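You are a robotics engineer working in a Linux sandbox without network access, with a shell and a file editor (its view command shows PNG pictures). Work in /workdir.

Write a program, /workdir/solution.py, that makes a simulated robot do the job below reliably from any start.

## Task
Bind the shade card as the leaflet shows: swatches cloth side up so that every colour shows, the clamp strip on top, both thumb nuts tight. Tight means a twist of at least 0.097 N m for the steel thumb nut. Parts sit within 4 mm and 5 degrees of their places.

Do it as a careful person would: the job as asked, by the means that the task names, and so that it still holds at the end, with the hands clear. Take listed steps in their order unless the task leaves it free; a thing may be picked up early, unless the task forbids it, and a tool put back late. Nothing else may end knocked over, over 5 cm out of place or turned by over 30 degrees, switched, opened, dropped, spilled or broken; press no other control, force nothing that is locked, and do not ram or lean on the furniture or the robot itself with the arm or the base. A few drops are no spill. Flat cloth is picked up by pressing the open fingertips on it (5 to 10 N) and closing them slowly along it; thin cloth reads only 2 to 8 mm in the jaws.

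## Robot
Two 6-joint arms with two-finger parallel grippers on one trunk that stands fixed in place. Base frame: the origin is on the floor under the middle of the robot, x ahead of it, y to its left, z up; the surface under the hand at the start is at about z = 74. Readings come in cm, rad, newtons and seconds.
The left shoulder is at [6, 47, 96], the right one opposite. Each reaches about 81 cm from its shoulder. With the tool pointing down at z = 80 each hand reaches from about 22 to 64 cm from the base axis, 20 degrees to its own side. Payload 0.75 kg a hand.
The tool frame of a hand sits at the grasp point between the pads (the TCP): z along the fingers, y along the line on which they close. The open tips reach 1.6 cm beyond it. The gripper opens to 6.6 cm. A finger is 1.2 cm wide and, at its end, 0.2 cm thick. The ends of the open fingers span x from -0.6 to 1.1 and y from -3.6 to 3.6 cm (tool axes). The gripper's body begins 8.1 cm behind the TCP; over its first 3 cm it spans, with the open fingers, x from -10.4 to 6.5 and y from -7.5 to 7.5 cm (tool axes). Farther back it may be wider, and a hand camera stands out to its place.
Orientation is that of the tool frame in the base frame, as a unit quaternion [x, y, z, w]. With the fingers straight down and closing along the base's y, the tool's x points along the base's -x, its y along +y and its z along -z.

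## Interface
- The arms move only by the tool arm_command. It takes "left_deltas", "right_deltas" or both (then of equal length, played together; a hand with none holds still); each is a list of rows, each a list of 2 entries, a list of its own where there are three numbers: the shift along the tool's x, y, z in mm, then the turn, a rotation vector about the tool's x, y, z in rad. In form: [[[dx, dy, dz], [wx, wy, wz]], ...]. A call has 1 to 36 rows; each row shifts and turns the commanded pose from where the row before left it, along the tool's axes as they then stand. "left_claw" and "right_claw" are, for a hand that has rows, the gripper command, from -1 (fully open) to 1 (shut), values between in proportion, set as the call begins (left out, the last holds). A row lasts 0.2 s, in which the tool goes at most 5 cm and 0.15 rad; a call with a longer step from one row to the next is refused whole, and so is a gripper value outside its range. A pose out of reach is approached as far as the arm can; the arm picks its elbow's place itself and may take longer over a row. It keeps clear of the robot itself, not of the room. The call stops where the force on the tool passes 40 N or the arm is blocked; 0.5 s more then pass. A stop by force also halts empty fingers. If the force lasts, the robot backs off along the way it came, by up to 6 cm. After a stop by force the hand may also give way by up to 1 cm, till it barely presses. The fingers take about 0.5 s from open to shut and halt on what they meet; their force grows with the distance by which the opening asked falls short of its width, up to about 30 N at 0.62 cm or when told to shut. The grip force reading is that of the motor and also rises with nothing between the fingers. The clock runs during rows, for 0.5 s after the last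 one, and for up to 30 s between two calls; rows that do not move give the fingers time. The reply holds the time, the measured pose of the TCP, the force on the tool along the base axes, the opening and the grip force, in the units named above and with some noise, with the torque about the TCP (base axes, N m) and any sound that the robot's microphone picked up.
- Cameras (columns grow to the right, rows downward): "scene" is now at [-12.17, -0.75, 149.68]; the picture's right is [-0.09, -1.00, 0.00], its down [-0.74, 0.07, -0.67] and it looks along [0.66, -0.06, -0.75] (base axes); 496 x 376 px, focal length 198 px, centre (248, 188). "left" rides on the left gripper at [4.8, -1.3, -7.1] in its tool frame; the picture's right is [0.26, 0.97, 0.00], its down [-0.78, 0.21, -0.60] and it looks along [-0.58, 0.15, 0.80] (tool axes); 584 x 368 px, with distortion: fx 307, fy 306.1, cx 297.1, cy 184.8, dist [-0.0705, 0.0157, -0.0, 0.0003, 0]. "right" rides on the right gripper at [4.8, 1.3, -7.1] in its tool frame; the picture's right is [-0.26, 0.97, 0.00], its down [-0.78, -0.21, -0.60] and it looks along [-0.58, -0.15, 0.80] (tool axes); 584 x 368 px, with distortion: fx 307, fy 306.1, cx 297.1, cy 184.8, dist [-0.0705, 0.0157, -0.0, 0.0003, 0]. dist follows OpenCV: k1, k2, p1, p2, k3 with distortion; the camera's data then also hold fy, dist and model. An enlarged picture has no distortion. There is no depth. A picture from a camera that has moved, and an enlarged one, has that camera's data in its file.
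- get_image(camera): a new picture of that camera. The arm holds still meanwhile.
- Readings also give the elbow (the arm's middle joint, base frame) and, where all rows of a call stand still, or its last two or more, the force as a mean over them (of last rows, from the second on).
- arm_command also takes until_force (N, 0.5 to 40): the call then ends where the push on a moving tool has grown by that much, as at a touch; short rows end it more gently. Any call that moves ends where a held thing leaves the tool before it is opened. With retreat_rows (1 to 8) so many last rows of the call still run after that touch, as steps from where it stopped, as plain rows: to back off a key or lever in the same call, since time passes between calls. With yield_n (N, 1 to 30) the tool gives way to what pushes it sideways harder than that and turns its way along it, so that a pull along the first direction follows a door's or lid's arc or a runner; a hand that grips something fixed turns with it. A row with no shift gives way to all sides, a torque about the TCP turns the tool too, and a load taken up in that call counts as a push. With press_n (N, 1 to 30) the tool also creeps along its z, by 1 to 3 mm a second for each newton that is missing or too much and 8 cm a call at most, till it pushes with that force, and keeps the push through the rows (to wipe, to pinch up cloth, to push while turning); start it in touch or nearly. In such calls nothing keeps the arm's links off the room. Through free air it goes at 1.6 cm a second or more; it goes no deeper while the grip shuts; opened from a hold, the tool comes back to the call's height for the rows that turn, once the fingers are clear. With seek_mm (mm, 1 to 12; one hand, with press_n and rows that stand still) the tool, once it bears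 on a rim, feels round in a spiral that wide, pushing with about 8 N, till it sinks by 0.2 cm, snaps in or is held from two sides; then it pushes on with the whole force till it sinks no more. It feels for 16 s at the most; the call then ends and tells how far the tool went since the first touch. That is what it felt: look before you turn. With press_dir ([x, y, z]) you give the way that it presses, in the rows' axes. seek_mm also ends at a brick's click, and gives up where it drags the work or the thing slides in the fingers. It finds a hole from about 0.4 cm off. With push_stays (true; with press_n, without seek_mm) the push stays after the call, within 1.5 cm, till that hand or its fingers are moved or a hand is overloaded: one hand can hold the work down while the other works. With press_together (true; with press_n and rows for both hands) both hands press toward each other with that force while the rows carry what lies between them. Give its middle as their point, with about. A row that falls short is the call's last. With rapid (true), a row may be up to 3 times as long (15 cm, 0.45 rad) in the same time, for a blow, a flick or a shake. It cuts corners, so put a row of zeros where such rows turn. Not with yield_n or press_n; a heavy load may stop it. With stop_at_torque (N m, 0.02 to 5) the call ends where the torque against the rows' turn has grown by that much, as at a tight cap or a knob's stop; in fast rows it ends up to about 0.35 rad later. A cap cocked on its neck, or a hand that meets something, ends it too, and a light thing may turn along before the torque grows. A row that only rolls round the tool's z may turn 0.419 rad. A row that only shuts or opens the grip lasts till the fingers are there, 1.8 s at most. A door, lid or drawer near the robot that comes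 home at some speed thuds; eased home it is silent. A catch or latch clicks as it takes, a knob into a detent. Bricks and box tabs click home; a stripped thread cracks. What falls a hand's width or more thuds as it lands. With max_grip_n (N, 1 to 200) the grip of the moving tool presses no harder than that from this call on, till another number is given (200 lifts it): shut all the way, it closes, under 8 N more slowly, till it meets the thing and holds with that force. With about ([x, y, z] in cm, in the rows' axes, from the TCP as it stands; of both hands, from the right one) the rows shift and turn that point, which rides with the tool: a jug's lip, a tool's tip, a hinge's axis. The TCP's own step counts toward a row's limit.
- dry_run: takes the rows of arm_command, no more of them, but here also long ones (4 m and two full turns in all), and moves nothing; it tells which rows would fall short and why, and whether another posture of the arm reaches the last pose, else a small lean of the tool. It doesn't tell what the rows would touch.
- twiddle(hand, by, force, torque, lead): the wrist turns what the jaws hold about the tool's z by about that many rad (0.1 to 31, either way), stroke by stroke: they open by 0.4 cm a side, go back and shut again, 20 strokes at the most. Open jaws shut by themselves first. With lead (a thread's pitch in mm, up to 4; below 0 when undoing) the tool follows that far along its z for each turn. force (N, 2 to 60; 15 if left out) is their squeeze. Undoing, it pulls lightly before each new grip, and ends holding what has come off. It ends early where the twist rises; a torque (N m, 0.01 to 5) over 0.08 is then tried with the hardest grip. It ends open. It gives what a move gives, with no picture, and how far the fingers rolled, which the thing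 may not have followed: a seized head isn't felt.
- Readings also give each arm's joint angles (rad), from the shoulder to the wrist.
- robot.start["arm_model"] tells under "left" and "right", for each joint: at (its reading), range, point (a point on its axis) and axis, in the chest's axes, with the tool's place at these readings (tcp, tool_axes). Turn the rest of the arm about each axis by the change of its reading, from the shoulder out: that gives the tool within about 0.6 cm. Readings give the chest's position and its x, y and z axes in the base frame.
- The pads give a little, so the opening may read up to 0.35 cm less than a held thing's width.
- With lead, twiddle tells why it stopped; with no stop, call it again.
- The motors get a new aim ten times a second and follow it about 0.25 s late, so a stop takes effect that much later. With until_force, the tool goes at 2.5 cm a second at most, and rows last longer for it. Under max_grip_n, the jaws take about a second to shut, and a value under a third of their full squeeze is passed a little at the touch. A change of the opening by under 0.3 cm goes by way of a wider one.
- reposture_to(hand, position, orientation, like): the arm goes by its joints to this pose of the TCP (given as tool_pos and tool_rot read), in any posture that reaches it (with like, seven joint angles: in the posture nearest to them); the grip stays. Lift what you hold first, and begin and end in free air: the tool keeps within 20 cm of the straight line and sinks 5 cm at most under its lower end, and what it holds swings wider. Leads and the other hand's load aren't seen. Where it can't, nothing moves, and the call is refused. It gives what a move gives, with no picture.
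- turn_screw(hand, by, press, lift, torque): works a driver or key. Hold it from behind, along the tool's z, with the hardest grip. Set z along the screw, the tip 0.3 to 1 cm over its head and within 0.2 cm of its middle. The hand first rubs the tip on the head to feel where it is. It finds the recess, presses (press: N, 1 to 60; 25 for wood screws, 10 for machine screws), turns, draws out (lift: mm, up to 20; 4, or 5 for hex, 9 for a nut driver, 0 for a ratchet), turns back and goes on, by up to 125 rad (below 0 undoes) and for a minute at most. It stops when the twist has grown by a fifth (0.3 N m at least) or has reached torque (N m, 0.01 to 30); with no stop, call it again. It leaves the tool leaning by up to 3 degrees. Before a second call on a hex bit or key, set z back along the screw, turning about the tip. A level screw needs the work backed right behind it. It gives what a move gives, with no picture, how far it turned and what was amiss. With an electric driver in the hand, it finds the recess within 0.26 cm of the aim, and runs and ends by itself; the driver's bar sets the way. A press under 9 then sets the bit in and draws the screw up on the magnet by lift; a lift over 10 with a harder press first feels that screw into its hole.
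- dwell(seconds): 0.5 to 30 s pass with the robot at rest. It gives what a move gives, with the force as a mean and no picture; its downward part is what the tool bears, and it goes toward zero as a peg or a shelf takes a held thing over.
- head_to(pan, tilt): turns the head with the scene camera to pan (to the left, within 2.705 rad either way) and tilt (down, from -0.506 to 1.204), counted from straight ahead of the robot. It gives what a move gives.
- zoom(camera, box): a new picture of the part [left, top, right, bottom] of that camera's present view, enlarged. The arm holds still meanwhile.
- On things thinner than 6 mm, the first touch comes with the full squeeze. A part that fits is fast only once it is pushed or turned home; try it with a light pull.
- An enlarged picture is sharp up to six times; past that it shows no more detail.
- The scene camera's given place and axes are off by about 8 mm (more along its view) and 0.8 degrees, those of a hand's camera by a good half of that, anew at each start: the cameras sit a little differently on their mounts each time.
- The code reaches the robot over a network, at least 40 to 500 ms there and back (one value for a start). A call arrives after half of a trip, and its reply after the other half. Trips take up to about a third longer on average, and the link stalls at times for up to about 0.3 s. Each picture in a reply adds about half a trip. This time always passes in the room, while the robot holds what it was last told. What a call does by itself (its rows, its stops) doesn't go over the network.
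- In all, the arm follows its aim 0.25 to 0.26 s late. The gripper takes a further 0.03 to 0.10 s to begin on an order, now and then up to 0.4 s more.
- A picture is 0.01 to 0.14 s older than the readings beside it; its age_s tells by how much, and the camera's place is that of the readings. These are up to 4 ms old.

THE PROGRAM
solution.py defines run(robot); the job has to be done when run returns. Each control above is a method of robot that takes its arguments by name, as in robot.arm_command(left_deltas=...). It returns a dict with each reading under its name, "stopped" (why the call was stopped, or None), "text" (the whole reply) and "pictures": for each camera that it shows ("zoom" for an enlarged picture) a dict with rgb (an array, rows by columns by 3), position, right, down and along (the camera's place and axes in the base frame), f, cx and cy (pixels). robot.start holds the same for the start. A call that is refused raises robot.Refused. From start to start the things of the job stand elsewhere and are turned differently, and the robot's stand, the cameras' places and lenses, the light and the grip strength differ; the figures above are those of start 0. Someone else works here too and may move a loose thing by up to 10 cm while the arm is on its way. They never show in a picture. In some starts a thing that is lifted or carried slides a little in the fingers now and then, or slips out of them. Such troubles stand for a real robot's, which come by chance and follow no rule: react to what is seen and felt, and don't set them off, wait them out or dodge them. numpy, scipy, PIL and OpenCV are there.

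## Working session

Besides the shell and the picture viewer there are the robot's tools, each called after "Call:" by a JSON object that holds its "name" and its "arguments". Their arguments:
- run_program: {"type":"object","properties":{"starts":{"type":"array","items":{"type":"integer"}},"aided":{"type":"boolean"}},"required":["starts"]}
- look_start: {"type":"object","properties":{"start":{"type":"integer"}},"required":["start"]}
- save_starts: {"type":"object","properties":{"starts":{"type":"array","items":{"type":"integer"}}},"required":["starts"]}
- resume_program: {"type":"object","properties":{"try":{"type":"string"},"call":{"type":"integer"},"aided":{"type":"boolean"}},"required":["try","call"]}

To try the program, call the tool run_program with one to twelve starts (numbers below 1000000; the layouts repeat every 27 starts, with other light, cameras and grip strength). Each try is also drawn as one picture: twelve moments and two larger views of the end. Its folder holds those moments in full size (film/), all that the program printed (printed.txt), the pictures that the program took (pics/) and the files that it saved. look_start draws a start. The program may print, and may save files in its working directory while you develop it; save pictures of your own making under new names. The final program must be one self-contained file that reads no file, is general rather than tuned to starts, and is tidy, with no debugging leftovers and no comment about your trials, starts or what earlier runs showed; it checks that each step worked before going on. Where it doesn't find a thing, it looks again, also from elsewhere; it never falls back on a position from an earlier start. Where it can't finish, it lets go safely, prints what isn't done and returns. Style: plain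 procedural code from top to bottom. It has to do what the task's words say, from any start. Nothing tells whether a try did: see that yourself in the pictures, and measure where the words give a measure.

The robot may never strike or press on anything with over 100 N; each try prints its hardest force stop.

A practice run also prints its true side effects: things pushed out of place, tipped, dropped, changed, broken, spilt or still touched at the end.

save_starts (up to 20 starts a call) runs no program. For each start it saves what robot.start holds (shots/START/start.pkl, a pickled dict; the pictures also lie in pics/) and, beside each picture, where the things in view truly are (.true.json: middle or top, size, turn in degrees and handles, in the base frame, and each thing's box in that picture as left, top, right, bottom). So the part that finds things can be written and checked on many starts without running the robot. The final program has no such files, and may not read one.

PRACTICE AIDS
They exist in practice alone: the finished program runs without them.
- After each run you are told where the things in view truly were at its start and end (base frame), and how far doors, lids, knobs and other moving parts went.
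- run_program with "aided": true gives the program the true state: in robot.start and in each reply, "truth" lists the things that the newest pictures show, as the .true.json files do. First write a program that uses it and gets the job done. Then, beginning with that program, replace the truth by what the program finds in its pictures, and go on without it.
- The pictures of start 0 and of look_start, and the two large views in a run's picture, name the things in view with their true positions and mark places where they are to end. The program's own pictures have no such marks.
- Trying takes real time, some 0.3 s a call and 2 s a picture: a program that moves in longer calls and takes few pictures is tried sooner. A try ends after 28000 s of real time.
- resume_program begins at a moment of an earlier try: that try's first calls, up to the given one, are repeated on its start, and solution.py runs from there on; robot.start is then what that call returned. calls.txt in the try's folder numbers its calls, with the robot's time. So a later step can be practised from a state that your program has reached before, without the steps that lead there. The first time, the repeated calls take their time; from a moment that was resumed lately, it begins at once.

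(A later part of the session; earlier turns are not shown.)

```bash
cd /workdir && cat src/p1_base.py src/p2_arm.py
```

```text
"""Bind a shade card: five swatches, the clamp strip and two thumb nuts go onto the posts of the base.

Lengths are in cm and angles in rad. A pose is a 4 x 4 matrix in the robot's base frame.
The frame of a card or of the base lies on its top face, midway between its two holes or posts,
with x toward the head end and z up. The frame of a nut lies in its middle, with z along its bore.
"""
import cv2
import numpy as np
from scipy.spatial.transform import Rotation

inv = np.linalg.inv
norm = np.linalg.norm
DEG = np.pi / 180

# ---------------------------------------------------------------- the parts

ORDER = ("blue", "red", "green", "yellow", "grey", "strip")
NUTS = ("first nut", "second nut")
LENGTH = {"blue": 19.0, "red": 16.2, "green": 13.4, "yellow": 10.6, "grey": 7.8, "strip": 2.8, "base": 22.6}
THICK = {"blue": 0.3, "red": 0.3, "green": 0.3, "yellow": 0.3, "grey": 0.3, "strip": 0.5, "base": 1.0}
CARD_HALF, CARD_HEAD = 2.9, 1.4
BASE_HALF, BASE_HEAD = 4.5, 2.8
BASE_TAIL = BASE_HEAD - LENGTH["base"]
HOLE_Y, HOLE_R = 2.0, 0.33
POST_HEIGHT, POST_R = 3.3, 0.25
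NUT_R, NUT_FACE, NUT_BORE, NUT_HEIGHT = 0.75, 0.72, 0.27, 1.4
TABLE_Z = 74.0
BOARD_Z = TABLE_Z + 1.2
REST_Z = BOARD_Z + 1.2
BOARD_BOX = (-16.0, 16.0, -44.0, 44.0)
PEGS = ((-5, -36, 1.4), (-11, -36, 1.4))  # the tops of the board's two pegs, in its frame
ROOM = (18, 90, -60, 60)  # the part of the table that is looked over
CLUTTER_Z = TABLE_Z + 8  # the height allowed for things that do not belong to the job

# Hues as (log red/green, log blue/green) in a white-balanced picture: middle and spread.
HUE = {"blue": ((-0.14, 0.36), (0.13, 0.18)), "red": ((0.78, 0.12), (0.28, 0.15)),
       "green": ((-0.22, -0.42), (0.12, 0.15)), "yellow": ((0.25, -1.05), (0.15, 0.35)),
       "grey": ((0.0, 0.03), (0.08, 0.09)), "strip": ((0.52, -0.50), (0.19, 0.24)),
       "base": ((0.02, 0.01), (0.10, 0.11)), "board": ((-0.27, -0.19), (0.14, 0.10)),
       "mat": ((-0.28, 0.29), (0.14, 0.13)), "wood": ((0.25, -0.38), (0.15, 0.22)),
       "steel": ((0.0, 0.0), (0.13, 0.12))}

# ---------------------------------------------------------------- the robot

HANDS = ("left", "right")
SIDE = {"left": -1, "right": 1}
UPPER_ARM, FOREARM, HAND = np.array([5.955, 0, 30.0]), 30.0, 19.97
JOINT_LOW = np.array([-3.0, -1.75, 0.40, -2.2, 0.22, -3.02])
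JOINT_HIGH = np.array([3.0, 1.20, 3.0, 2.2, 2.15, 3.02])
OPEN = 6.6
TIP = 1.6
PLATFORM_X, PLATFORM_Z = 16.4, 83.0
LEAN = 28 * DEG  # with the tool leaning this far, the hand camera looks nearly straight down

S = {}  # all that is known in this run: readings, calibration, where the things are


def give_up(reason):
    raise RuntimeError(reason)


# ---------------------------------------------------------------- geometry

def rot_z(a):
    c, s = np.cos(a), np.sin(a)
    return np.array([[c, -s, 0], [s, c, 0], [0, 0, 1.0]])


def rot_y(a):
    c, s = np.cos(a), np.sin(a)
    return np.array([[c, 0, s], [0, 1.0, 0], [-s, 0, c]])


def pose(rotation, position):
    T = np.eye(4)
    T[:3, :3], T[:3, 3] = rotation, position
    return T


def shift(x=0.0, y=0.0, z=0.0):
    return pose(np.eye(3), (x, y, z))


def level(x, y, z, heading):
    return pose(rot_z(heading), (x, y, z))


def heading_of(T):
    return np.arctan2(T[1, 0], T[0, 0])


def tilt_of(T):
    return np.arccos(np.clip(T[2, 2], -1, 1))


def wrap(angle):
    return (angle + np.pi) % (2 * np.pi) - np.pi


def from_vector(v):
    """Pose from a shift and a rotation vector."""
    return pose(cv2.Rodrigues(np.array(v[3:], float))[0], v[:3])


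def to_vector(T):
    return np.concatenate([T[:3, 3], Rotation.from_matrix(T[:3, :3]).as_rotvec()])


def apply(T, points):
    return np.asarray(points, float) @ T[:3, :3].T + T[:3, 3]


def between(A, B, part):
    return A @ from_vector(to_vector(inv(A) @ B) * part)


def leaning(lean):
    """Tool pose at the origin: fingers down and leaning toward +x, closing along y, camera on the +x side."""
    return pose(rot_y(np.pi - lean) @ rot_z(np.pi), (0, 0, 0))


def box_of(name):
    """Outline of a card or of the base in its own frame: x from, x to, y from, y to."""
    half, head = (BASE_HALF, BASE_HEAD) if name == "base" else (CARD_HALF, CARD_HEAD)
    return head - LENGTH[name], head, -half, half


def corners(box, z=0.0):
    x0, x1, y0, y1 = box
    return np.array([(x0, y0, z), (x1, y0, z), (x1, y1, z), (x0, y1, z)])


def square(half):
    return -half, half, -half, half


def grown(box, by):
    return box[0] - by, box[1] + by, box[2] - by, box[3] + by




def inside(T, box, points):
    """Which points lie over a box that is given in the frame T."""
    x, y, _ = np.moveaxis(apply(inv(T), points), -1, 0)
    return (x > box[0]) & (x < box[1]) & (y > box[2]) & (y < box[3])


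def middle_of(name, T):
    return apply(T, corners(box_of(name))).mean(0)


def post_top(base, side):
    return base @ shift(0, side * HOLE_Y, POST_HEIGHT)

# ---------------------------------------------------------------- arm model

def forward(hand, q):
    s = SIDE[hand]
    R = rot_z(s * q[0]) @ rot_y(q[1])
    p = S["shoulder"][hand] + R @ UPPER_ARM
    R = R @ rot_y(q[2])
    p = p + R[:, 2] * FOREARM
    R = R @ rot_z(s * q[3]) @ rot_y(q[4]) @ rot_z(s * q[5])
    return pose(R, p + R[:, 2] * HAND)


def inverse(hand, T):
    """Joint angles, elbow up; a pose out of reach gives a stretched elbow."""
    s = SIDE[hand]
    wrist = T[:3, 3] - HAND * T[:3, 2] - S["shoulder"][hand]
    upper, kink = norm(UPPER_ARM), np.arctan2(UPPER_ARM[0], UPPER_ARM[2])
    swing = np.arctan2(wrist[1], wrist[0])
    bend = np.arccos(np.clip((wrist @ wrist - upper ** 2 - FOREARM ** 2) / (2 * upper * FOREARM), -1, 1))
    pitch = (np.arctan2(norm(wrist[:2]), wrist[2])
             - np.arctan2(FOREARM * np.sin(bend), upper + FOREARM * np.cos(bend)))
    M = (rot_z(swing) @ rot_y(pitch + bend)).T @ T[:3, :3]
    return np.array([s * swing, pitch - kink, bend + kink, s * np.arctan2(M[1, 2], M[0, 2]),
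                     np.arccos(np.clip(M[2, 2], -1, 1)), s * np.arctan2(M[2, 1], -M[2, 0])])


def motor_angles(hand, T):
    """What the motors read when the tool truly is at T."""
    return wrap(inverse(hand, T) - S["error"][hand][:6])


def true_pose(hand, q):
    return forward(hand, q + S["error"][hand][:6])


def joint_room(hand, path):
    """For each pose of a path, how near a joint has come to its limit so far; below zero is out of reach."""
    q = np.array([motor_angles(hand, T) for T in path])
    room = np.minimum(q - JOINT_LOW, JOINT_HIGH - q).min(1)
    room[1:][abs(np.diff(q, axis=0)).max(1) > 2] = -1
    return np.minimum.accumulate(room)


def read_angles(hand):
    reading = S["reading"]
    rotation = Rotation.from_quat(reading[hand + "_tool_rot"]).as_matrix()
    return inverse(hand, pose(rotation, reading[hand + "_tool_pos"]))


def tool(hand):
    return true_pose(hand, read_angles(hand))


def opening(hand):
    return S["reading"][hand + "_grip_width"]


def lead(q, way):
    """How far a command has to lead the joints against their sag and, going that way, their friction."""
    elbow, pitch = 30.6 * np.sin(q[1] + 0.196), q[1] + q[2]
    s, c = np.sin(pitch), np.cos(pitch)
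    sag = np.array([0, -0.57 * elbow - 14.4 * s,
                    -6.6 * s - 3.75 * (s * np.cos(q[4]) + c * np.cos(q[3]) * np.sin(q[4])),
                    8.0 * s * np.sin(q[3]) * np.sin(q[4]),
                    -4.1 * (c * np.sin(q[4]) + s * np.cos(q[3]) * np.cos(q[4])), 0])
    friction = np.array([2.4, 6.8 + 0.51 * abs(sag[1]), 6.4, 2.4, 3.6, 2.5])
    return (sag + way * friction) / 1000


# ---------------------------------------------------------------- moving

def call(control, **arguments):
    reply = getattr(S["robot"], control)(**arguments)
    if "time" in reply:
        S["reading"] = reply
    return reply


def send(hand, commands, width=None, **options):
    """Play commanded tool poses, one a row. Returns why the arm stopped, or None."""
    rows, last = [], S["command"][hand]
    for T in commands:
        step = to_vector(inv(last) @ T)
        count = int(max(norm(step[:3]) / 4.9, norm(step[3:]) / 0.149)) + 1
        rows += [between(last, T, (i + 1) / count) for i in range(count)]
        last = T
    if width is not None:
        options[hand + "_claw"] = float(np.clip(1 - 2 * width / OPEN, -1, 1))
    for first in range(0, len(rows), 36):
        deltas = []
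        for T in rows[first:first + 36]:
            step = to_vector(inv(S["command"][hand]) @ T)
            deltas.append([(10 * step[:3]).tolist(), step[3:].tolist()])
            S["command"][hand] = T
        stopped = call("arm_command", **{hand + "_deltas": deltas}, **options)["stopped"]
        if stopped:
            S["command"][hand] = forward(hand, read_angles(hand))
            S["adrift"].add(hand)
            return stopped
    return None


def follow(hand, path, rest=2, **options):
    """Take the tool through true poses, leading each joint by its sag and friction."""
    commands, last, way = [], read_angles(hand), np.zeros(6)
    for T in path:
        q = motor_angles(hand, T)
        moving = abs(q - last) > (0.0007, 0.001, 0.0012, 0.002, 0.002, 0.003)
        way, last = np.where(moving, np.sign(q - last), way), np.where(moving, q, last)
        commands.append(forward(hand, q + lead(q, way) + S["trim"][hand]))
    commands += commands[-1:] * rest + [forward(hand, q + lead(q, 0) + S["trim"][hand])]
    return send(hand, commands, **options)


def straight(A, B, step):
    v = to_vector(inv(A) @ B)
    count = int(max(norm(v[:3]) / step, norm(v[3:]) / min(0.12, 0.1 * step))) + 1
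    return [between(A, B, (i + 1) / count) for i in range(count)]


def glide(hand, *poses, step=1.5, **options):
    """Go in straight lines through the poses, by at most step cm a row."""
    path = [tool(hand)]
    for T in poses:
        path += straight(path[-1], T, step)
    return follow(hand, path[1:], **options)


def settle(hand, T, within=0.08, tries=4):
    """Bring the tool to T in free air, learning how much the commands are off."""
    for _ in range(tries):
        if norm((tool(hand)[:3, 3] - T[:3, 3]) * (1, 1, 0.5)) < within or glide(hand, T, step=0.8):
            return
        S["trim"][hand] += 0.3 * np.clip(motor_angles(hand, T) - read_angles(hand), -0.01, 0.01)


def grip(hand, width, force=200):
    """Set the fingers' opening; 0 shuts them with the given force. Returns the opening that they reach."""
    send(hand, [S["command"][hand]] * (5 if width == 0 else 3), width=width, max_grip_n=force)
    return opening(hand)


def reposture(hand, T):
    """Go to T by the joints, after which the commanded pose is known exactly."""
    q = motor_angles(hand, T)
    command = forward(hand, q)
    call("reposture_to", hand=hand, position=command[:3, 3].tolist(),
         orientation=Rotation.from_matrix(command[:3, :3]).as_quat().tolist(), like=np.insert(q, 2, 0).tolist())
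    S["command"][hand], S["trim"][hand] = command, np.zeros(6)
    S["adrift"].discard(hand)


def parked(hand):
    """A pose beside the work, out of the scene camera's way."""
    return level(30, -42 * SIDE[hand], TABLE_Z + 21, -SIDE[hand] * 20 * DEG) @ leaning(0)



def backed_off(T, distance):
    """The tool pose T, drawn back along the hand camera's line of sight."""
    return T @ shift(0.47 * distance, 0, -0.88 * distance)


# ---------------------------------------------------------------- keeping clear

def ground(points):
    return np.where(inside(S["things"]["board"], BOARD_BOX, points), BOARD_Z, TABLE_Z)


def obstacles(ignore=()):
    """What stands on the table, as frames with a box whose top lies at the frame's origin."""
    boxes = [(shift(z=PLATFORM_Z), (-50, PLATFORM_X, -70, 70))]
    for name, T in S["things"].items():
        if name == "board":
            boxes += [(T, BOARD_BOX)] + [(T @ shift(*peg), square(POST_R)) for peg in PEGS]
        elif name == "base":
            boxes += [(T, box_of(name))] + [(post_top(T, side), square(POST_R)) for side in (-1, 1) if name not in ignore]
        elif name in NUTS and name not in ignore:
            boxes.append((shift(*T[:2, 3], T[2, 3] + NUT_R), square(NUT_R)))
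        elif name not in ignore:
            boxes.append((T, box_of(name)))
    return boxes + S["rests"]


def skyline(points, margin, ignore=()):
    """The height of the highest thing within margin of each point."""
    cell = np.clip(points[..., :2] - ROOM[::2], 0, np.subtract(S["clutter"].shape[::-1], 1)).round().astype(int)
    height = np.where(S["clutter"][cell[..., 1], cell[..., 0]], CLUTTER_Z, TABLE_Z)
    for T, box in obstacles(ignore):
        under = points * (1, 1, 0) + (0, 0, T[2, 3])
        height = np.maximum(height, T[2, 3] * inside(T, grown(box, margin), under))
    return height


def hand_points(width):
    """Points on the fingers, at that opening, and points on the gripper's body, in the tool's frame."""
    fingers = [(x, side * (width / 2 + out), TIP - up) for up in (0, 0.5, 1, 1.6, 2.4, 3.5, 5, 7)
               for x in (-0.2 - 0.36 * up, 0.3, 0.82 + 0.2 * up) for out in (0, 0.2 + 0.45 * up) for side in (-1, 1)]
    body = [(x, y, -8.1) for x in (-10.4, -6, -2, 2, 6.5) for y in (-7.5, -3.7, 0, 3.7, 7.5)]
    return np.array(fingers), np.array(body + [(0, -10, -12), (0, 10, -12)])


def tightness(T, width, ignore):
    """0 where the hand has plenty of room at T, up to 1 where it barely fits; far more where it does not fit."""
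    fingers, body = (apply(T, points) for points in hand_points(width))
    if (body[:, 2] - skyline(body, 1.5)).min() < 0.8:
        return 100
    return sum(cost * np.clip((skyline(fingers, margin, ignore) - fingers[:, 2]).max() / 0.2, 0, 1)
               for margin, cost in ((0.9, 0.15), (0.6, 0.25), (0.3, 0.6), (0.05, 3)))


def choose(options, width, ignore):
    """The best of some options (cost, hand, tool pose, ...) that the arm can reach and that has room, or None."""
    best = (20, None)
    for option in sorted(options, key=lambda option: option[0]):
        cost, hand, T = option[:3]
        if cost >= best[0]:
            break
        room = joint_room(hand, [shift(z=5) @ T, T @ shift(z=-3.5), T])[-1]
        if room > 0:
            best = min(best, (cost + max(0.12 - room, 0) + tightness(T, width, ignore), option), key=lambda b: b[0])
    return best[1]


def travel(hand, T, load=(), **options):
    """Go to T by the joints, as low as leaves 3 cm under the hand and under the points of its load."""
    points = np.vstack([*hand_points(OPEN), np.reshape(load, (-1, 3))])

    def clear_height(poses):
        placed = np.array([apply(P, points) for P in poses])
        return (skyline(placed, 2) - placed[..., 2] + np.array(poses)[:, 2, 3:]).max() + 3

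    def raised(P, height):
        return shift(z=max(height - P[2, 3], 0)) @ P

    if hand in S["adrift"]:
        glide(hand, raised(tool(hand), clear_height([tool(hand)]) + 2), rest=0)
        reposture(hand, tool(hand))
    first, last = read_angles(hand), motor_angles(hand, T)
    count = int((abs(last - first) / (0.05, 0.05, 0.07, 0.11, 0.11, 0.12)).max()) + 2
    across = [true_pose(hand, q) for q in np.linspace(first, last, count)]
    height = clear_height(across)
    across = [raised(P, height) for P in across]
    return follow(hand, straight(tool(hand), across[0], 1.5) + across + straight(across[-1], T, 1.5), **options)


def park(hand):
    if norm(tool(hand)[:3, 3] - parked(hand)[:3, 3]) > 6:
        travel(hand, parked(hand), rest=0)


def use(hand):
    """Make way for one hand by parking the other."""
    park("left" if hand == "right" else "right")


def outward(hand, point):
    return np.arctan2(*(point[:2] - S["shoulder"][hand][:2])[::-1])


def nearest_hand(point):
    return min(HANDS, key=lambda hand: norm(point[:2] - S["shoulder"][hand][:2]))


def hover(hand, point, distance):
    """Bring the hand camera over a point, or as near to that as the arm reaches."""
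    use(hand)
    spin = level(0, 0, 0, -SIDE[hand] * np.sign(read_angles(hand)[5]) * 30 * DEG)
    for back in range(0, 30, 2):
        for lean in (28, 36, 20, 10, 0):
            T = level(*point, outward(hand, point)) @ shift(-back) @ leaning(lean * DEG) @ spin @ shift(z=-TIP)
            if joint_room(hand, [backed_off(T, distance)])[0] > 0.08:
                return travel(hand, backed_off(T, distance), width=OPEN)
    return "out of reach"
```

```bash
cd /workdir && cat src/p3_vision.py src/p4_survey.py
```

```text
# ---------------------------------------------------------------- cameras

def stated_mount(hand):
    s = SIDE[hand]
    axes = [[-s * 0.2563, -0.7756, -0.5768], [0.9666, -s * 0.2056, -s * 0.153], [0, -0.5967, 0.8025]]
    return pose(Rotation.from_matrix(axes).as_matrix(), (4.8, s * 1.277, -7.14))


def camera_pose(camera, stated, error):
    """True pose of a camera, from its stated pose (scene) or its arm's motor angles (hands)."""
    if camera == "scene":
        return stated @ from_vector(error[:6])
    skew = shift(z=TIP) @ from_vector([0, 0, 0, *error[6:]]) @ shift(z=-TIP)
    return forward(camera, stated + error[:6]) @ skew @ S["mount"][camera]


def prepare(picture, camera):
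    picture = dict(picture, camera=camera)
    axes = np.array([picture["right"], picture["down"], picture["along"]]).T
    picture["stated"] = pose(Rotation.from_matrix(axes).as_matrix(), picture["position"])
    picture["soft"] = cv2.GaussianBlur(picture["rgb"].astype(np.float32), (0, 0), 0.8)
    if camera != "scene":
        picture["stated"] = inverse(camera, picture["stated"] @ inv(stated_mount(camera)))
        picture["opening"] = opening(camera)
    return place_camera(picture)


def place_camera(picture):
    """Give a picture its true camera pose, and mark what the fingers hide in it."""
    camera = picture["camera"]
    picture["pose"] = camera_pose(camera, picture["stated"], S["error"][camera])
    picture["free"] = np.ones(picture["rgb"].shape[:2], np.float32)
    if camera != "scene":
        picture["tool"] = true_pose(camera, picture["stated"])
        for side in (-1, 1):
            finger = np.array([(0.81, 0, TIP), (0.81, 0.2, TIP), (-0.18, 0, TIP), (-3.7, 1, -8), (-3.7, 6, -8),
                               (1.95, 2.7, -4), (1.95, 0.5, -4)])
            hide(picture, apply(picture["tool"], (finger + (0, picture["opening"] / 2, 0)) * (1, side, 1)))
    picture["free"][:3] = picture["free"][-3:] = picture["free"][:, :3] = picture["free"][:, -3:] = 0
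    return picture


def hide(picture, points):
    outline = cv2.convexHull(np.clip(pixels(picture, points), -5000, 5000).round().astype(np.int32))
    cv2.fillConvexPoly(picture["free"], outline, 0)
    cv2.polylines(picture["free"], [outline], True, 0, 7)


def project(picture, points):
    """Pixels of points that are given in the camera's frame."""
    ray = points[..., :2] / np.maximum(points[..., 2:], 0.5)
    if picture.get("dist") is not None:
        r2 = np.minimum((ray ** 2).sum(-1, keepdims=True), 2)
        ray = ray * (1 + picture["dist"][0] * r2 + picture["dist"][1] * r2 ** 2)
    return ray * (picture["f"], picture.get("fy", picture["f"])) + (picture["cx"] - 0.5, picture["cy"] - 0.5)


def pixels(picture, points):
    return project(picture, apply(inv(picture["pose"]), points))


def sample(image, at):
    at = np.asarray(at, np.float32)
    if at.ndim == 2:
        return sample(image, at[None])[0]
    return cv2.remap(image, at[..., 0], at[..., 1], cv2.INTER_LINEAR)


def photo(camera, points=None):
    """A new picture; with points, one enlarged so far that it just shows them."""
    if points is None:
        return prepare(call("get_image", camera=camera)["pictures"][camera], camera)
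    whole = S["whole"][camera]
    if camera != "scene":
        whole["stated"] = read_angles(camera)
    whole["pose"] = camera_pose(camera, whole["stated"], S["error"][camera])
    at, size = pixels(whole, points), np.array(whole["rgb"].shape[1::-1])
    span = size * np.clip((np.ptp(at, axis=0) / size).max(), 1 / 6, 1)
    first = np.clip((at.min(0) + at.max(0) - span) / 2, 0, size - span)
    box = [int(round(v)) for v in (*first, *(first + span))]
    return prepare(call("zoom", camera=camera, box=box)["pictures"]["zoom"], camera)


# ---------------------------------------------------------------- finding things roughly, by colour

def top_view(pictures, frame, box, scale):
    """The pictures laid onto the plane z = 0 of a frame: columns run along its x, rows along its y."""
    x, y = np.meshgrid(np.arange(box[0], box[1], 1 / scale), np.arange(box[2], box[3], 1 / scale))
    points = apply(frame, np.dstack([x, y, 0 * x]))
    rgb, seen = np.zeros(x.shape + (3,), np.float32), np.zeros(x.shape, bool)
    for picture in pictures:
        at = pixels(picture, points)
        new = (sample(picture["free"], at) > 0.99) & ~seen
        rgb[new] = (sample(picture["soft"], at)[new] + 8) * S["balance"][picture["camera"]]
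        seen |= new
    log = np.log(np.maximum(rgb, 8))
    return {"frame": frame, "x": x, "y": y, "scale": scale, "rgb": rgb, "seen": seen,
            "hue": log[..., ::2] - log[..., 1:2]}


def likeness(view, name):
    middle, spread = HUE[name]
    distance = (((view["hue"] - middle) / spread) ** 2).sum(-1)
    return (view["seen"] / (1 + distance ** 2)).astype(np.float32)


def whiteness(view):
    pale = view["rgb"].min(-1) * (abs(view["hue"]).max(-1) < 0.2)
    white = max(np.percentile(pale, 99.3), 140)
    return np.clip((pale / white - 0.7) / 0.15, 0, 1).astype(np.float32)


def best_match(view, layers, headings):
    """Best place for a pattern. A layer is a map with its boxes (box, weight); later boxes cover earlier ones."""
    outline = np.vstack([corners(box) for _, boxes in layers for box, _ in boxes])
    middle = (outline.min(0) + outline.max(0)) / 2
    size = int(norm(outline - middle, axis=1).max() * view["scale"]) + 1
    v, u = np.mgrid[-size:size + 1, -size:size + 1] / view["scale"]
    best = (-np.inf, None)
    for heading in headings:
        c, s = np.cos(heading), np.sin(heading)
        x, y, score = c * u + s * v + middle[0], c * v - s * u + middle[1], 0
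        for image, boxes in layers:
            kernel, taken = np.zeros(u.shape, np.float32), np.zeros(u.shape, bool)
            for (x0, x1, y0, y1), weight in boxes[::-1]:
                inside = (x >= x0) & (x < x1) & (y >= y0) & (y < y1) & ~taken
                kernel[inside] = weight / max(inside.sum(), 1)
                taken |= inside
            score = score + cv2.filter2D(image, -1, kernel, borderType=cv2.BORDER_CONSTANT)
        at = np.unravel_index(score.argmax(), score.shape)
        if score[at] > best[0]:
            best = (score[at], view["frame"] @ level(view["x"][at], view["y"][at], 0, heading) @ shift(*-middle))
    return best


def pattern(view, name):
    """Layers that score about 1 on the named thing."""
    box = box_of(name)
    if name == "strip":
        return [(likeness(view, name), [(grown(box, 0.8), -0.7), (box, 1.0)])]
    if name == "base":
        ground = np.maximum.reduce([likeness(view, kind) for kind in ("board", "mat", "wood")])
        return [(likeness(view, name), [(box, 0.6), (grown(box_of("blue"), 0.3), 0.0 if S["stack"] else 0.2)]),
                (ground, [(grown(box, 1.2), 0.4), (box, -0.4)])]
    white = whiteness(view)
    header, cloth = box_of("strip"), (box[0], -CARD_HEAD, box[2], box[3])
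    return [(white, [(grown(header, 0.8), -0.3), (header, 0.5)]),
            (likeness(view, name) * (1 - white), [(grown(cloth, 0.8), -0.3), (cloth, 0.5)])]


# ---------------------------------------------------------------- finding things exactly, by their edges

def line_edge(a, b, outward, count, trim=0.08):
    """Rows of point, direction along the edge and direction out of the surface."""
    a, b = np.array(a, float), np.array(b, float)
    points = a + np.linspace(trim, 1 - trim, count)[:, None] * (b - a)
    return np.hstack([points, np.tile([*(b - a) / norm(b - a), *outward], (count, 1))])


def round_edge(middle, radius, outward, count):
    angle = np.arange(count) * 2 * np.pi / count
    spoke = np.column_stack([np.cos(angle), np.sin(angle), 0 * angle])
    return np.hstack([middle + radius * spoke, np.cross((0, 0, 1), spoke), outward * spoke])


def edges_of(name):
    if name == "board":
        a, b, c, d = corners(BOARD_BOX)
        return np.vstack([line_edge(p, q, p + q, 30) for p, q in ((a, b), (b, c), (c, d), (d, a))])
    tail, head, _, half = box_of(name)
    edges = [line_edge((head, -half, 0), (head, half, 0), (1, 0, 0), 20)]
    if name == "base":
        edges.append(line_edge((tail, -half, 0), (tail, half, 0), (-1, 0, 0), 12))
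    else:
        edges.append(line_edge((-head, -half, 0), (-head, half, 0), (-1, 0, 0), 14))
    for side in (-1, 1):
        edges.append(line_edge((head, side * half, 0), (-head, side * half, 0), (0, side, 0), int(5 * head)))
        if name != "strip":
            edges.append(line_edge((-head, side * half, 0), (tail + 1.5, side * half, 0), (0, side, 0),
                                   int(1.5 * LENGTH[name]), 0.03))
    if name not in ("base", "strip"):
        edges.append(line_edge((tail, -0.5, 0), (tail, half, 0), (-1, 0, 0), 8))
    return np.vstack(edges)


def finger_edges(width):
    edges = []
    for s in (-1, 1):
        y = width / 2
        edges += [line_edge((0.808, s * y, TIP), (-0.179, s * y, TIP), (0, 0, 1), 12, 0.2),
                  line_edge((-0.179, s * y, TIP), (-2.191, s * (y + 0.555), -4), (-1, 0, 0), 25, 0.04),
                  line_edge((0.808, s * (y + 0.2), TIP), (1.526, s * (y + 1.795), -2), (1, s, 0), 25, 0.06)]
    return np.vstack(edges)


def edge_pixels(picture, T, edges):
    """Where edges show, with T their pose in the camera's frame, and their outward normals in the picture."""
    at = project(picture, apply(T, edges[:, :3]))
    along = project(picture, apply(T, edges[:, :3] + 0.01 * edges[:, 3:6])) - at
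    out = project(picture, apply(T, edges[:, :3] + 0.01 * edges[:, 6:])) - at
    normal = along[:, ::-1] * (-1, 1) / (norm(along, axis=1, keepdims=True) + 1e-12)
    return at, normal * np.sign((normal * out).sum(1, keepdims=True))


def find_steps(picture, at, normal, reach):
    """Along each normal, the offset in pixels of the first step in colour from the inside, and whether there is one."""
    offsets = np.arange(-reach - 1.5, reach + 1.51, 0.5)
    grid = at[:, None] + offsets[None, :, None] * normal[:, None]
    colour = sum(sample(picture["soft"], grid + k * (normal[:, ::-1] * (-1, 1))[:, None]) for k in (-1, 0, 1)) / 3
    change = np.tanh(norm(colour - colour[:, :3].mean(1, keepdims=True), axis=2) / 50)
    first = (change[:, 2:] - change[:, :-2]).argmax(1)[:, None]
    slope = norm(colour[:, 2:] - colour[:, :-2], axis=2)
    index = np.arange(slope.shape[1])
    peak = (slope * ((index >= first - 1) & (index <= first + 4))).argmax(1).clip(1, len(index) - 2)
    before, top, after = (slope[np.arange(len(at)), peak + k] for k in (-1, 0, 1))
    offset = offsets[peak + 1] + 0.25 * np.clip((after - before) / np.maximum(2 * top - before - after, 1e-6), -2, 2)
    return offset, (top > 3) & (sample(picture["free"], at + offset[:, None] * normal) > 0.99)


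def fit_edges(picture, edges, T, spread, reaches, expected=None):
    """Refine a pose T in the camera's frame; spread tells how far it may lie from the expected one.

    Returns the pose, the share of the visible edge points that agree with it, and its information matrix.
    """
    expected = T if expected is None else expected
    prior = np.diag(1 / np.square(spread))
    nudges = [from_vector(v) for v in 1e-4 * np.eye(6)]
    for reach in reaches:
        at, normal = edge_pixels(picture, T, edges)
        offset, found = find_steps(picture, at, normal, reach)
        target, visible = at + offset[:, None] * normal, sample(picture["free"], at) > 0.99
        for i in range(5):
            at = project(picture, apply(T, edges[:, :3]))
            miss = ((target - at) * normal).sum(1)
            J = np.column_stack([((project(picture, apply(T @ nudge, edges[:, :3])) - at) * normal).sum(1) / 1e-4
                                 for nudge in nudges])
            weight = found * visible / (1 + (miss / max(0.4, 0.6 * reach / (1 + i))) ** 2)
            information = J.T @ (weight[:, None] * J)
            pull = J.T @ (weight * miss) - prior @ to_vector(inv(expected) @ T)
            T = T @ from_vector(np.linalg.solve(information + prior, pull))
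    return T, (found & visible & (abs(miss) < 1)).sum() / max(visible.sum(), 20), information


def refine(picture, edges, T, spread, slack):
    """The pose of a thing whose edges lie within about slack cm of where T puts them."""
    seen = inv(picture["pose"]) @ T
    reach = max(3, int(slack * picture["f"] / norm(seen[:3, 3])))
    reaches = [reach] + [r for r in (16, 10, 6, 4, 3, 2) if r <= reach]
    seen, agreement, information = fit_edges(picture, edges, seen, spread, reaches)
    return picture["pose"] @ seen, agreement, information


def chroma(picture):
    """The picture without its brightness: the grey base stands out in it, but its lettering and its shadow do not."""
    rgb = picture["soft"] * S["balance"][picture["camera"]]
    return dict(picture, soft=(2 * (rgb - rgb.mean(2, keepdims=True))).astype(np.float32))


def locate(picture, name, near, radius, turn, spread):
    """Find a card or the base within radius and turn of a pose. Returns as refine does."""
    scale = 4 if picture["camera"] == "scene" else 6
    view = top_view([picture], near, grown(box_of(name), radius + 1), scale)
    steps = int(turn / (3 * DEG))
    score, T = best_match(view, pattern(view, name), np.arange(-steps, steps + 1) * 3 * DEG)
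    T, agreement, information = refine(chroma(picture) if name == "base" else picture, edges_of(name), T, spread, 0.5)
    return T, agreement * (score > 0.2), information


# ---------------------------------------------------------------- calibration

def fit_mount(picture):
    """Where the hand camera truly sits, from the outline of the fingers. Returns the agreement and the mount."""
    edges, stated = finger_edges(picture["opening"]), inv(stated_mount(picture["camera"]))
    bright = np.log(np.minimum(cv2.GaussianBlur(picture["soft"].max(2), (0, 0), 1.3), 100) + 10)
    moves = np.mgrid[-1:1.01:0.1, -1:1.01:0.1, -1.2:1.21:0.3].reshape(3, -1).T
    at = project(picture, apply(stated, edges[:, :3]) + moves[:, None])
    normal = edge_pixels(picture, stated, edges)[1]
    contrast = (sample(bright, at + 4 * normal) - sample(bright, at - 4 * normal)).clip(-0.6, 0.6).sum(1)
    bare = dict(picture, free=np.ones_like(picture["free"]))
    T, agreement, _ = fit_edges(bare, edges, shift(*moves[contrast.argmax()]) @ stated,
                                [0.5] * 3 + [0.008] * 3, (6, 4, 3, 2), stated)
    return agreement, inv(T)


def note_sighting(picture, landmark, height, T, information):
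    """Keep a view of a level thing, whose top lies at that height, for the calibration."""
    spread = inv(information + np.diag([1, 1, 1, 30, 30, 30])) * 0.5 + np.diag([0.03 ** 2] * 3 + [0.002 ** 2] * 3)
    S["landmarks"].setdefault(landmark, np.array([T[0, 3], T[1, 3], heading_of(T)]))
    S["sightings"].append((picture["camera"], picture["stated"], landmark, height,
                           inv(T) @ picture["pose"], np.linalg.cholesky(inv(spread)).T))


def adjust():
    """Fit the joints' offsets, the cameras' errors and the landmarks to all sightings."""
    spread = {"scene": [0.5, 0.5, 0.9] + [0.01] * 6}
    spread["left"] = spread["right"] = [0.025, 0.025, 0.035, 0.05, 0.04, 0.08, 0.004, 0.004, 0.001]
    values = {**S["error"], **S["landmarks"]}
    ends = np.cumsum([len(v) for v in values.values()])
    index = {key: np.arange(end - len(v), end) for (key, v), end in zip(values.items(), ends)}
    x = np.concatenate(list(values.values()))
    prior = np.zeros(len(x))
    for camera in spread:
        prior[index[camera]] = 1 / np.square(spread[camera])
    for tolerance in (1000, 100, 20, 6, 6):
        A, b = np.diag(prior + 1e-6), -prior * x
        for camera, stated, landmark, height, seen_from, weight in S["sightings"]:
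            used = np.concatenate([index[camera], index[landmark]])
            misses = [weight @ to_vector(seen_from @ inv(camera_pose(camera, stated, v[:9]))
                                         @ level(v[9], v[10], height, v[11]))
                      for v in x[used] + 1e-5 * np.eye(13, 12, -1)]
            J = (np.array(misses[1:]) - misses[0]).T / 1e-5
            trust = 1 / (1 + (norm(misses[0]) / tolerance) ** 2)
            A[np.ix_(used, used)] += trust * J.T @ J
            b[used] -= trust * J.T @ misses[0]
        x = x + np.linalg.solve(A, b)
    for key in values:
        values[key][:] = x[index[key]]


def balance(pictures):
    """Set a camera's white balance by the board, which fills most of the middle of the table."""
    view = top_view(pictures, shift(z=BOARD_Z), (40, 68, -38, 42), 2)
    red, blue = HUE["board"][0] - np.percentile(view["hue"][view["seen"]], 42, axis=0)
    S["balance"][pictures[0]["camera"]] *= np.exp(np.clip([red, 0, blue], -0.15, 0.15))

# ---------------------------------------------------------------- looking over the table

def begin(robot):
    S.update(robot=robot, reading=robot.start, adrift=set(), stack=[], landmarks={}, sightings=[], things={},
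             rests=[], clutter=np.zeros((ROOM[3] - ROOM[2], ROOM[1] - ROOM[0]), bool),
             command={}, trim={}, whole={}, shoulder={}, mount={hand: stated_mount(hand) for hand in HANDS},
             error={camera: np.zeros(9) for camera in HANDS + ("scene",)},
             balance={camera: np.ones(3) for camera in HANDS + ("scene",)})
    for hand in HANDS:
        S["shoulder"][hand] = np.add(robot.start["chest position"], robot.start["arm_model"][hand]["point"][1])
        S["whole"][hand] = prepare(robot.start["pictures"][hand], hand)
        reposture(hand, parked(hand))
    call("head_to", pan=0.0, tilt=0.9)
    S["whole"]["scene"] = photo("scene")


def overview():
    """With both hands aside, two enlarged pictures that cover the table between them."""
    for hand in HANDS:
        park(hand)
    return [photo("scene", np.array([(22, -4 * s, TABLE_Z), (74, -4 * s, REST_Z), (37, 52 * s, BOARD_Z)]))
            for s in (1, -1)]


def share_shown(picture, name, T):
    return sample(picture["free"], pixels(picture, apply(T, edges_of(name)[:, :3]))).mean()


def landmark(name):
    x, y, heading = S["landmarks"][name]
    return level(x, y, BOARD_Z if name == "board" else REST_Z + THICK[name], heading)


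def sight_board(picture, near):
    T, agreement, information = refine(picture, edges_of("board"), near, [1, 1, 1, 0.02, 0.02, 0.05], 1.3)
    log("board", picture["camera"], agreement, to_vector(inv(near) @ T))  #D
    if agreement > 0.6:
        note_sighting(picture, "board", BOARD_Z, T, information)


def find_board():
    picture = S["whole"]["scene"]
    view = top_view([picture], shift(z=BOARD_Z), ROOM, 1.5)
    layers = [(likeness(view, "board"), [(grown(BOARD_BOX, 3), -1), (BOARD_BOX, 1), (grown(BOARD_BOX, -3), 0)])]
    sight_board(picture, best_match(view, layers, np.arange(-15, 15.1, 1.5) * DEG)[1])
    if "board" not in S["landmarks"]:
        give_up("the swatch board is not in sight")


def find_clutter():
    """Mark where larger things stand beside or behind the board."""
    view = top_view([place_camera(S["whole"]["scene"])], shift(z=TABLE_Z), ROOM, 1)
    bare = sum(likeness(view, kind) for kind in ("wood", "mat")) > 0.3
    bare |= inside(S["things"]["board"], (-60, *grown(BOARD_BOX, 1.5)[1:]), np.dstack([view["x"], view["y"], view["y"]]))
    taken = cv2.morphologyEx((~bare).astype(np.uint8), cv2.MORPH_OPEN, np.ones((3, 3)))
    S["clutter"] = cv2.morphologyEx(taken, cv2.MORPH_CLOSE, np.ones((9, 9))) > 0


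def find_roughly(tiles, name):
    view = top_view(tiles, shift(z=REST_Z), (16, 78, -52, 56), 2.5)
    return best_match(view, pattern(view, name), np.arange(24 if name in ("base", "strip") else 48) * 7.5 * DEG)


def find_card(tiles, name):
    """Find a loose card anywhere on the table. Returns the picture that shows it, its pose and information."""
    score, T = find_roughly(tiles, name)
    if name == "strip" and T[0, 0] < 0:
        T = T @ level(0, 0, 0, np.pi)
    picture = max(tiles, key=lambda tile: share_shown(tile, name, T))
    T, agreement, information = refine(picture, edges_of(name), T @ shift(z=THICK[name]),
                                       [1, 1, 0.4, 0.03, 0.03, 0.2], 0.7)
    return (picture, T, information) if score > 0.25 and agreement > 0.6 else None


def lettering(picture, T):
    """How plainly the picture shows white lettering at the tail end of a base at T."""
    rgb = top_view([picture], T, (BASE_TAIL - 1, BASE_TAIL + 3, -2.6, 2.6), 8)["rgb"]
    return np.median((rgb.min(-1) - 2 * np.ptp(rgb, axis=-1)).max(1))


def find_base():
    """Find the base anywhere on the table, with the scene camera."""
    score, near = find_roughly(overview(), "base")
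    if score < 0.4:
        give_up("the base is not in sight")
    picture = photo("scene", apply(near, corners(grown(box_of("base"), 4))))
    near[2, 3] = ground(middle_of("base", near)) + THICK["base"] / 2
    view = top_view([picture], near, grown(box_of("base"), 5), 4)
    T = best_match(view, pattern(view, "base"), np.arange(-8, 9, 2) * DEG)[1] @ shift(z=THICK["base"] / 2)
    turned = T @ level(BASE_HEAD + BASE_TAIL, 0, 0, np.pi)
    S["things"]["base"] = max((T, turned), key=lambda T: lettering(picture, T))
    S["base seen by"] = None
    log("find_base", score, lettering(picture, T), lettering(picture, turned))  #D
    check("base", S["things"]["base"])  #D


def see_base(hand):
    """Find the base exactly, from straight above. Returns its pose."""
    for _ in range(3):
        near = S["things"]["base"]
        hover(hand, apply(near, (-1, 0, 0)), 12)
        picture = photo(hand)
        T, agreement, _ = locate(picture, "base", near, 5, 24 * DEG, [1, 1, 1, 0.1, 0.1, 0.2])
        log("see_base", hand, agreement)  #D
        check("base", T)  #D
        if agreement > 0.65:
            S["things"]["base"], S["base seen by"] = T, hand
            return T
        find_base()
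    give_up("the hand camera does not show the base")


def calibrate(hand):
    """Look at the nearest cards in several postures, to learn the camera's mount and the joints' offsets."""
    names = [name for name in ORDER if name in S["landmarks"]]
    names = sorted(names, key=lambda name: norm(S["landmarks"][name][:2] - S["shoulder"][hand][:2]))[:3]
    middle = np.mean([S["landmarks"][name][:2] for name in names], axis=0)
    pictures = []
    for spin, lean, distance in ((-30, 28, 14), (-90, 18, 13), (180, 0, 13), (180, 18, 22), (90, 18, 13)):
        T = level(*middle, REST_Z, outward(hand, middle)) @ shift(-4) @ leaning(lean * DEG)
        travel(hand, backed_off(T @ level(0, 0, 0, -SIDE[hand] * spin * DEG), distance), width=OPEN)
        pictures.append(photo(hand))
    park(hand)
    fits = sorted((fit_mount(picture) for picture in pictures), key=lambda fit: -fit[0])[:3]
    if fits[0][0] < 0.6:
        give_up(f"the {hand} camera does not show the fingers")
    S["mount"][hand] = fits[0][1] @ from_vector(np.median([to_vector(inv(fits[0][1]) @ M) for _, M in fits], axis=0))
    balance([place_camera(pictures[0])])
    for picture in pictures:
        place_camera(picture)
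        for name in names:
            near = landmark(name)
            if share_shown(picture, name, near) > 0.6:
                T, agreement, information = locate(picture, name, near, 4, 12 * DEG, [1, 1, 1, 0.1, 0.1, 0.2])
                log("cal", hand, name, agreement, to_vector(inv(near) @ T))  #D
                if agreement > 0.7:
                    note_sighting(picture, name, near[2, 3], T, information)
        adjust()
    if sum(sighting[0] == hand for sighting in S["sightings"]) < 4:
        give_up(f"the {hand} camera does not show the swatches")
    for picture in pictures:
        sight_board(place_camera(picture), landmark("board"))
    adjust()


def survey():
    tiles = overview()
    balance(tiles)
    find_board()
    for name in ORDER:
        found = find_card(tiles, name)
        if found:
            note_sighting(found[0], name, REST_Z + THICK[name], *found[1:])
    adjust()
    for tile in tiles:
        sight_board(place_camera(tile), landmark("board"))
    for hand in HANDS:
        calibrate(hand)
    S["things"] = {name: landmark(name) for name in S["landmarks"]}
    S["rests"] = [(S["things"][name] @ shift(z=-THICK[name]), grown(box_of(name), -0.7))
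                  for name in ORDER if name in S["things"]]
    find_clutter()
    for name in S["things"]:  #D
        check(name, S["things"][name])  #D
    log(S["error"]["left"] / DEG, S["error"]["right"] / DEG, S["error"]["scene"][:3])  #D
    find_base()
```

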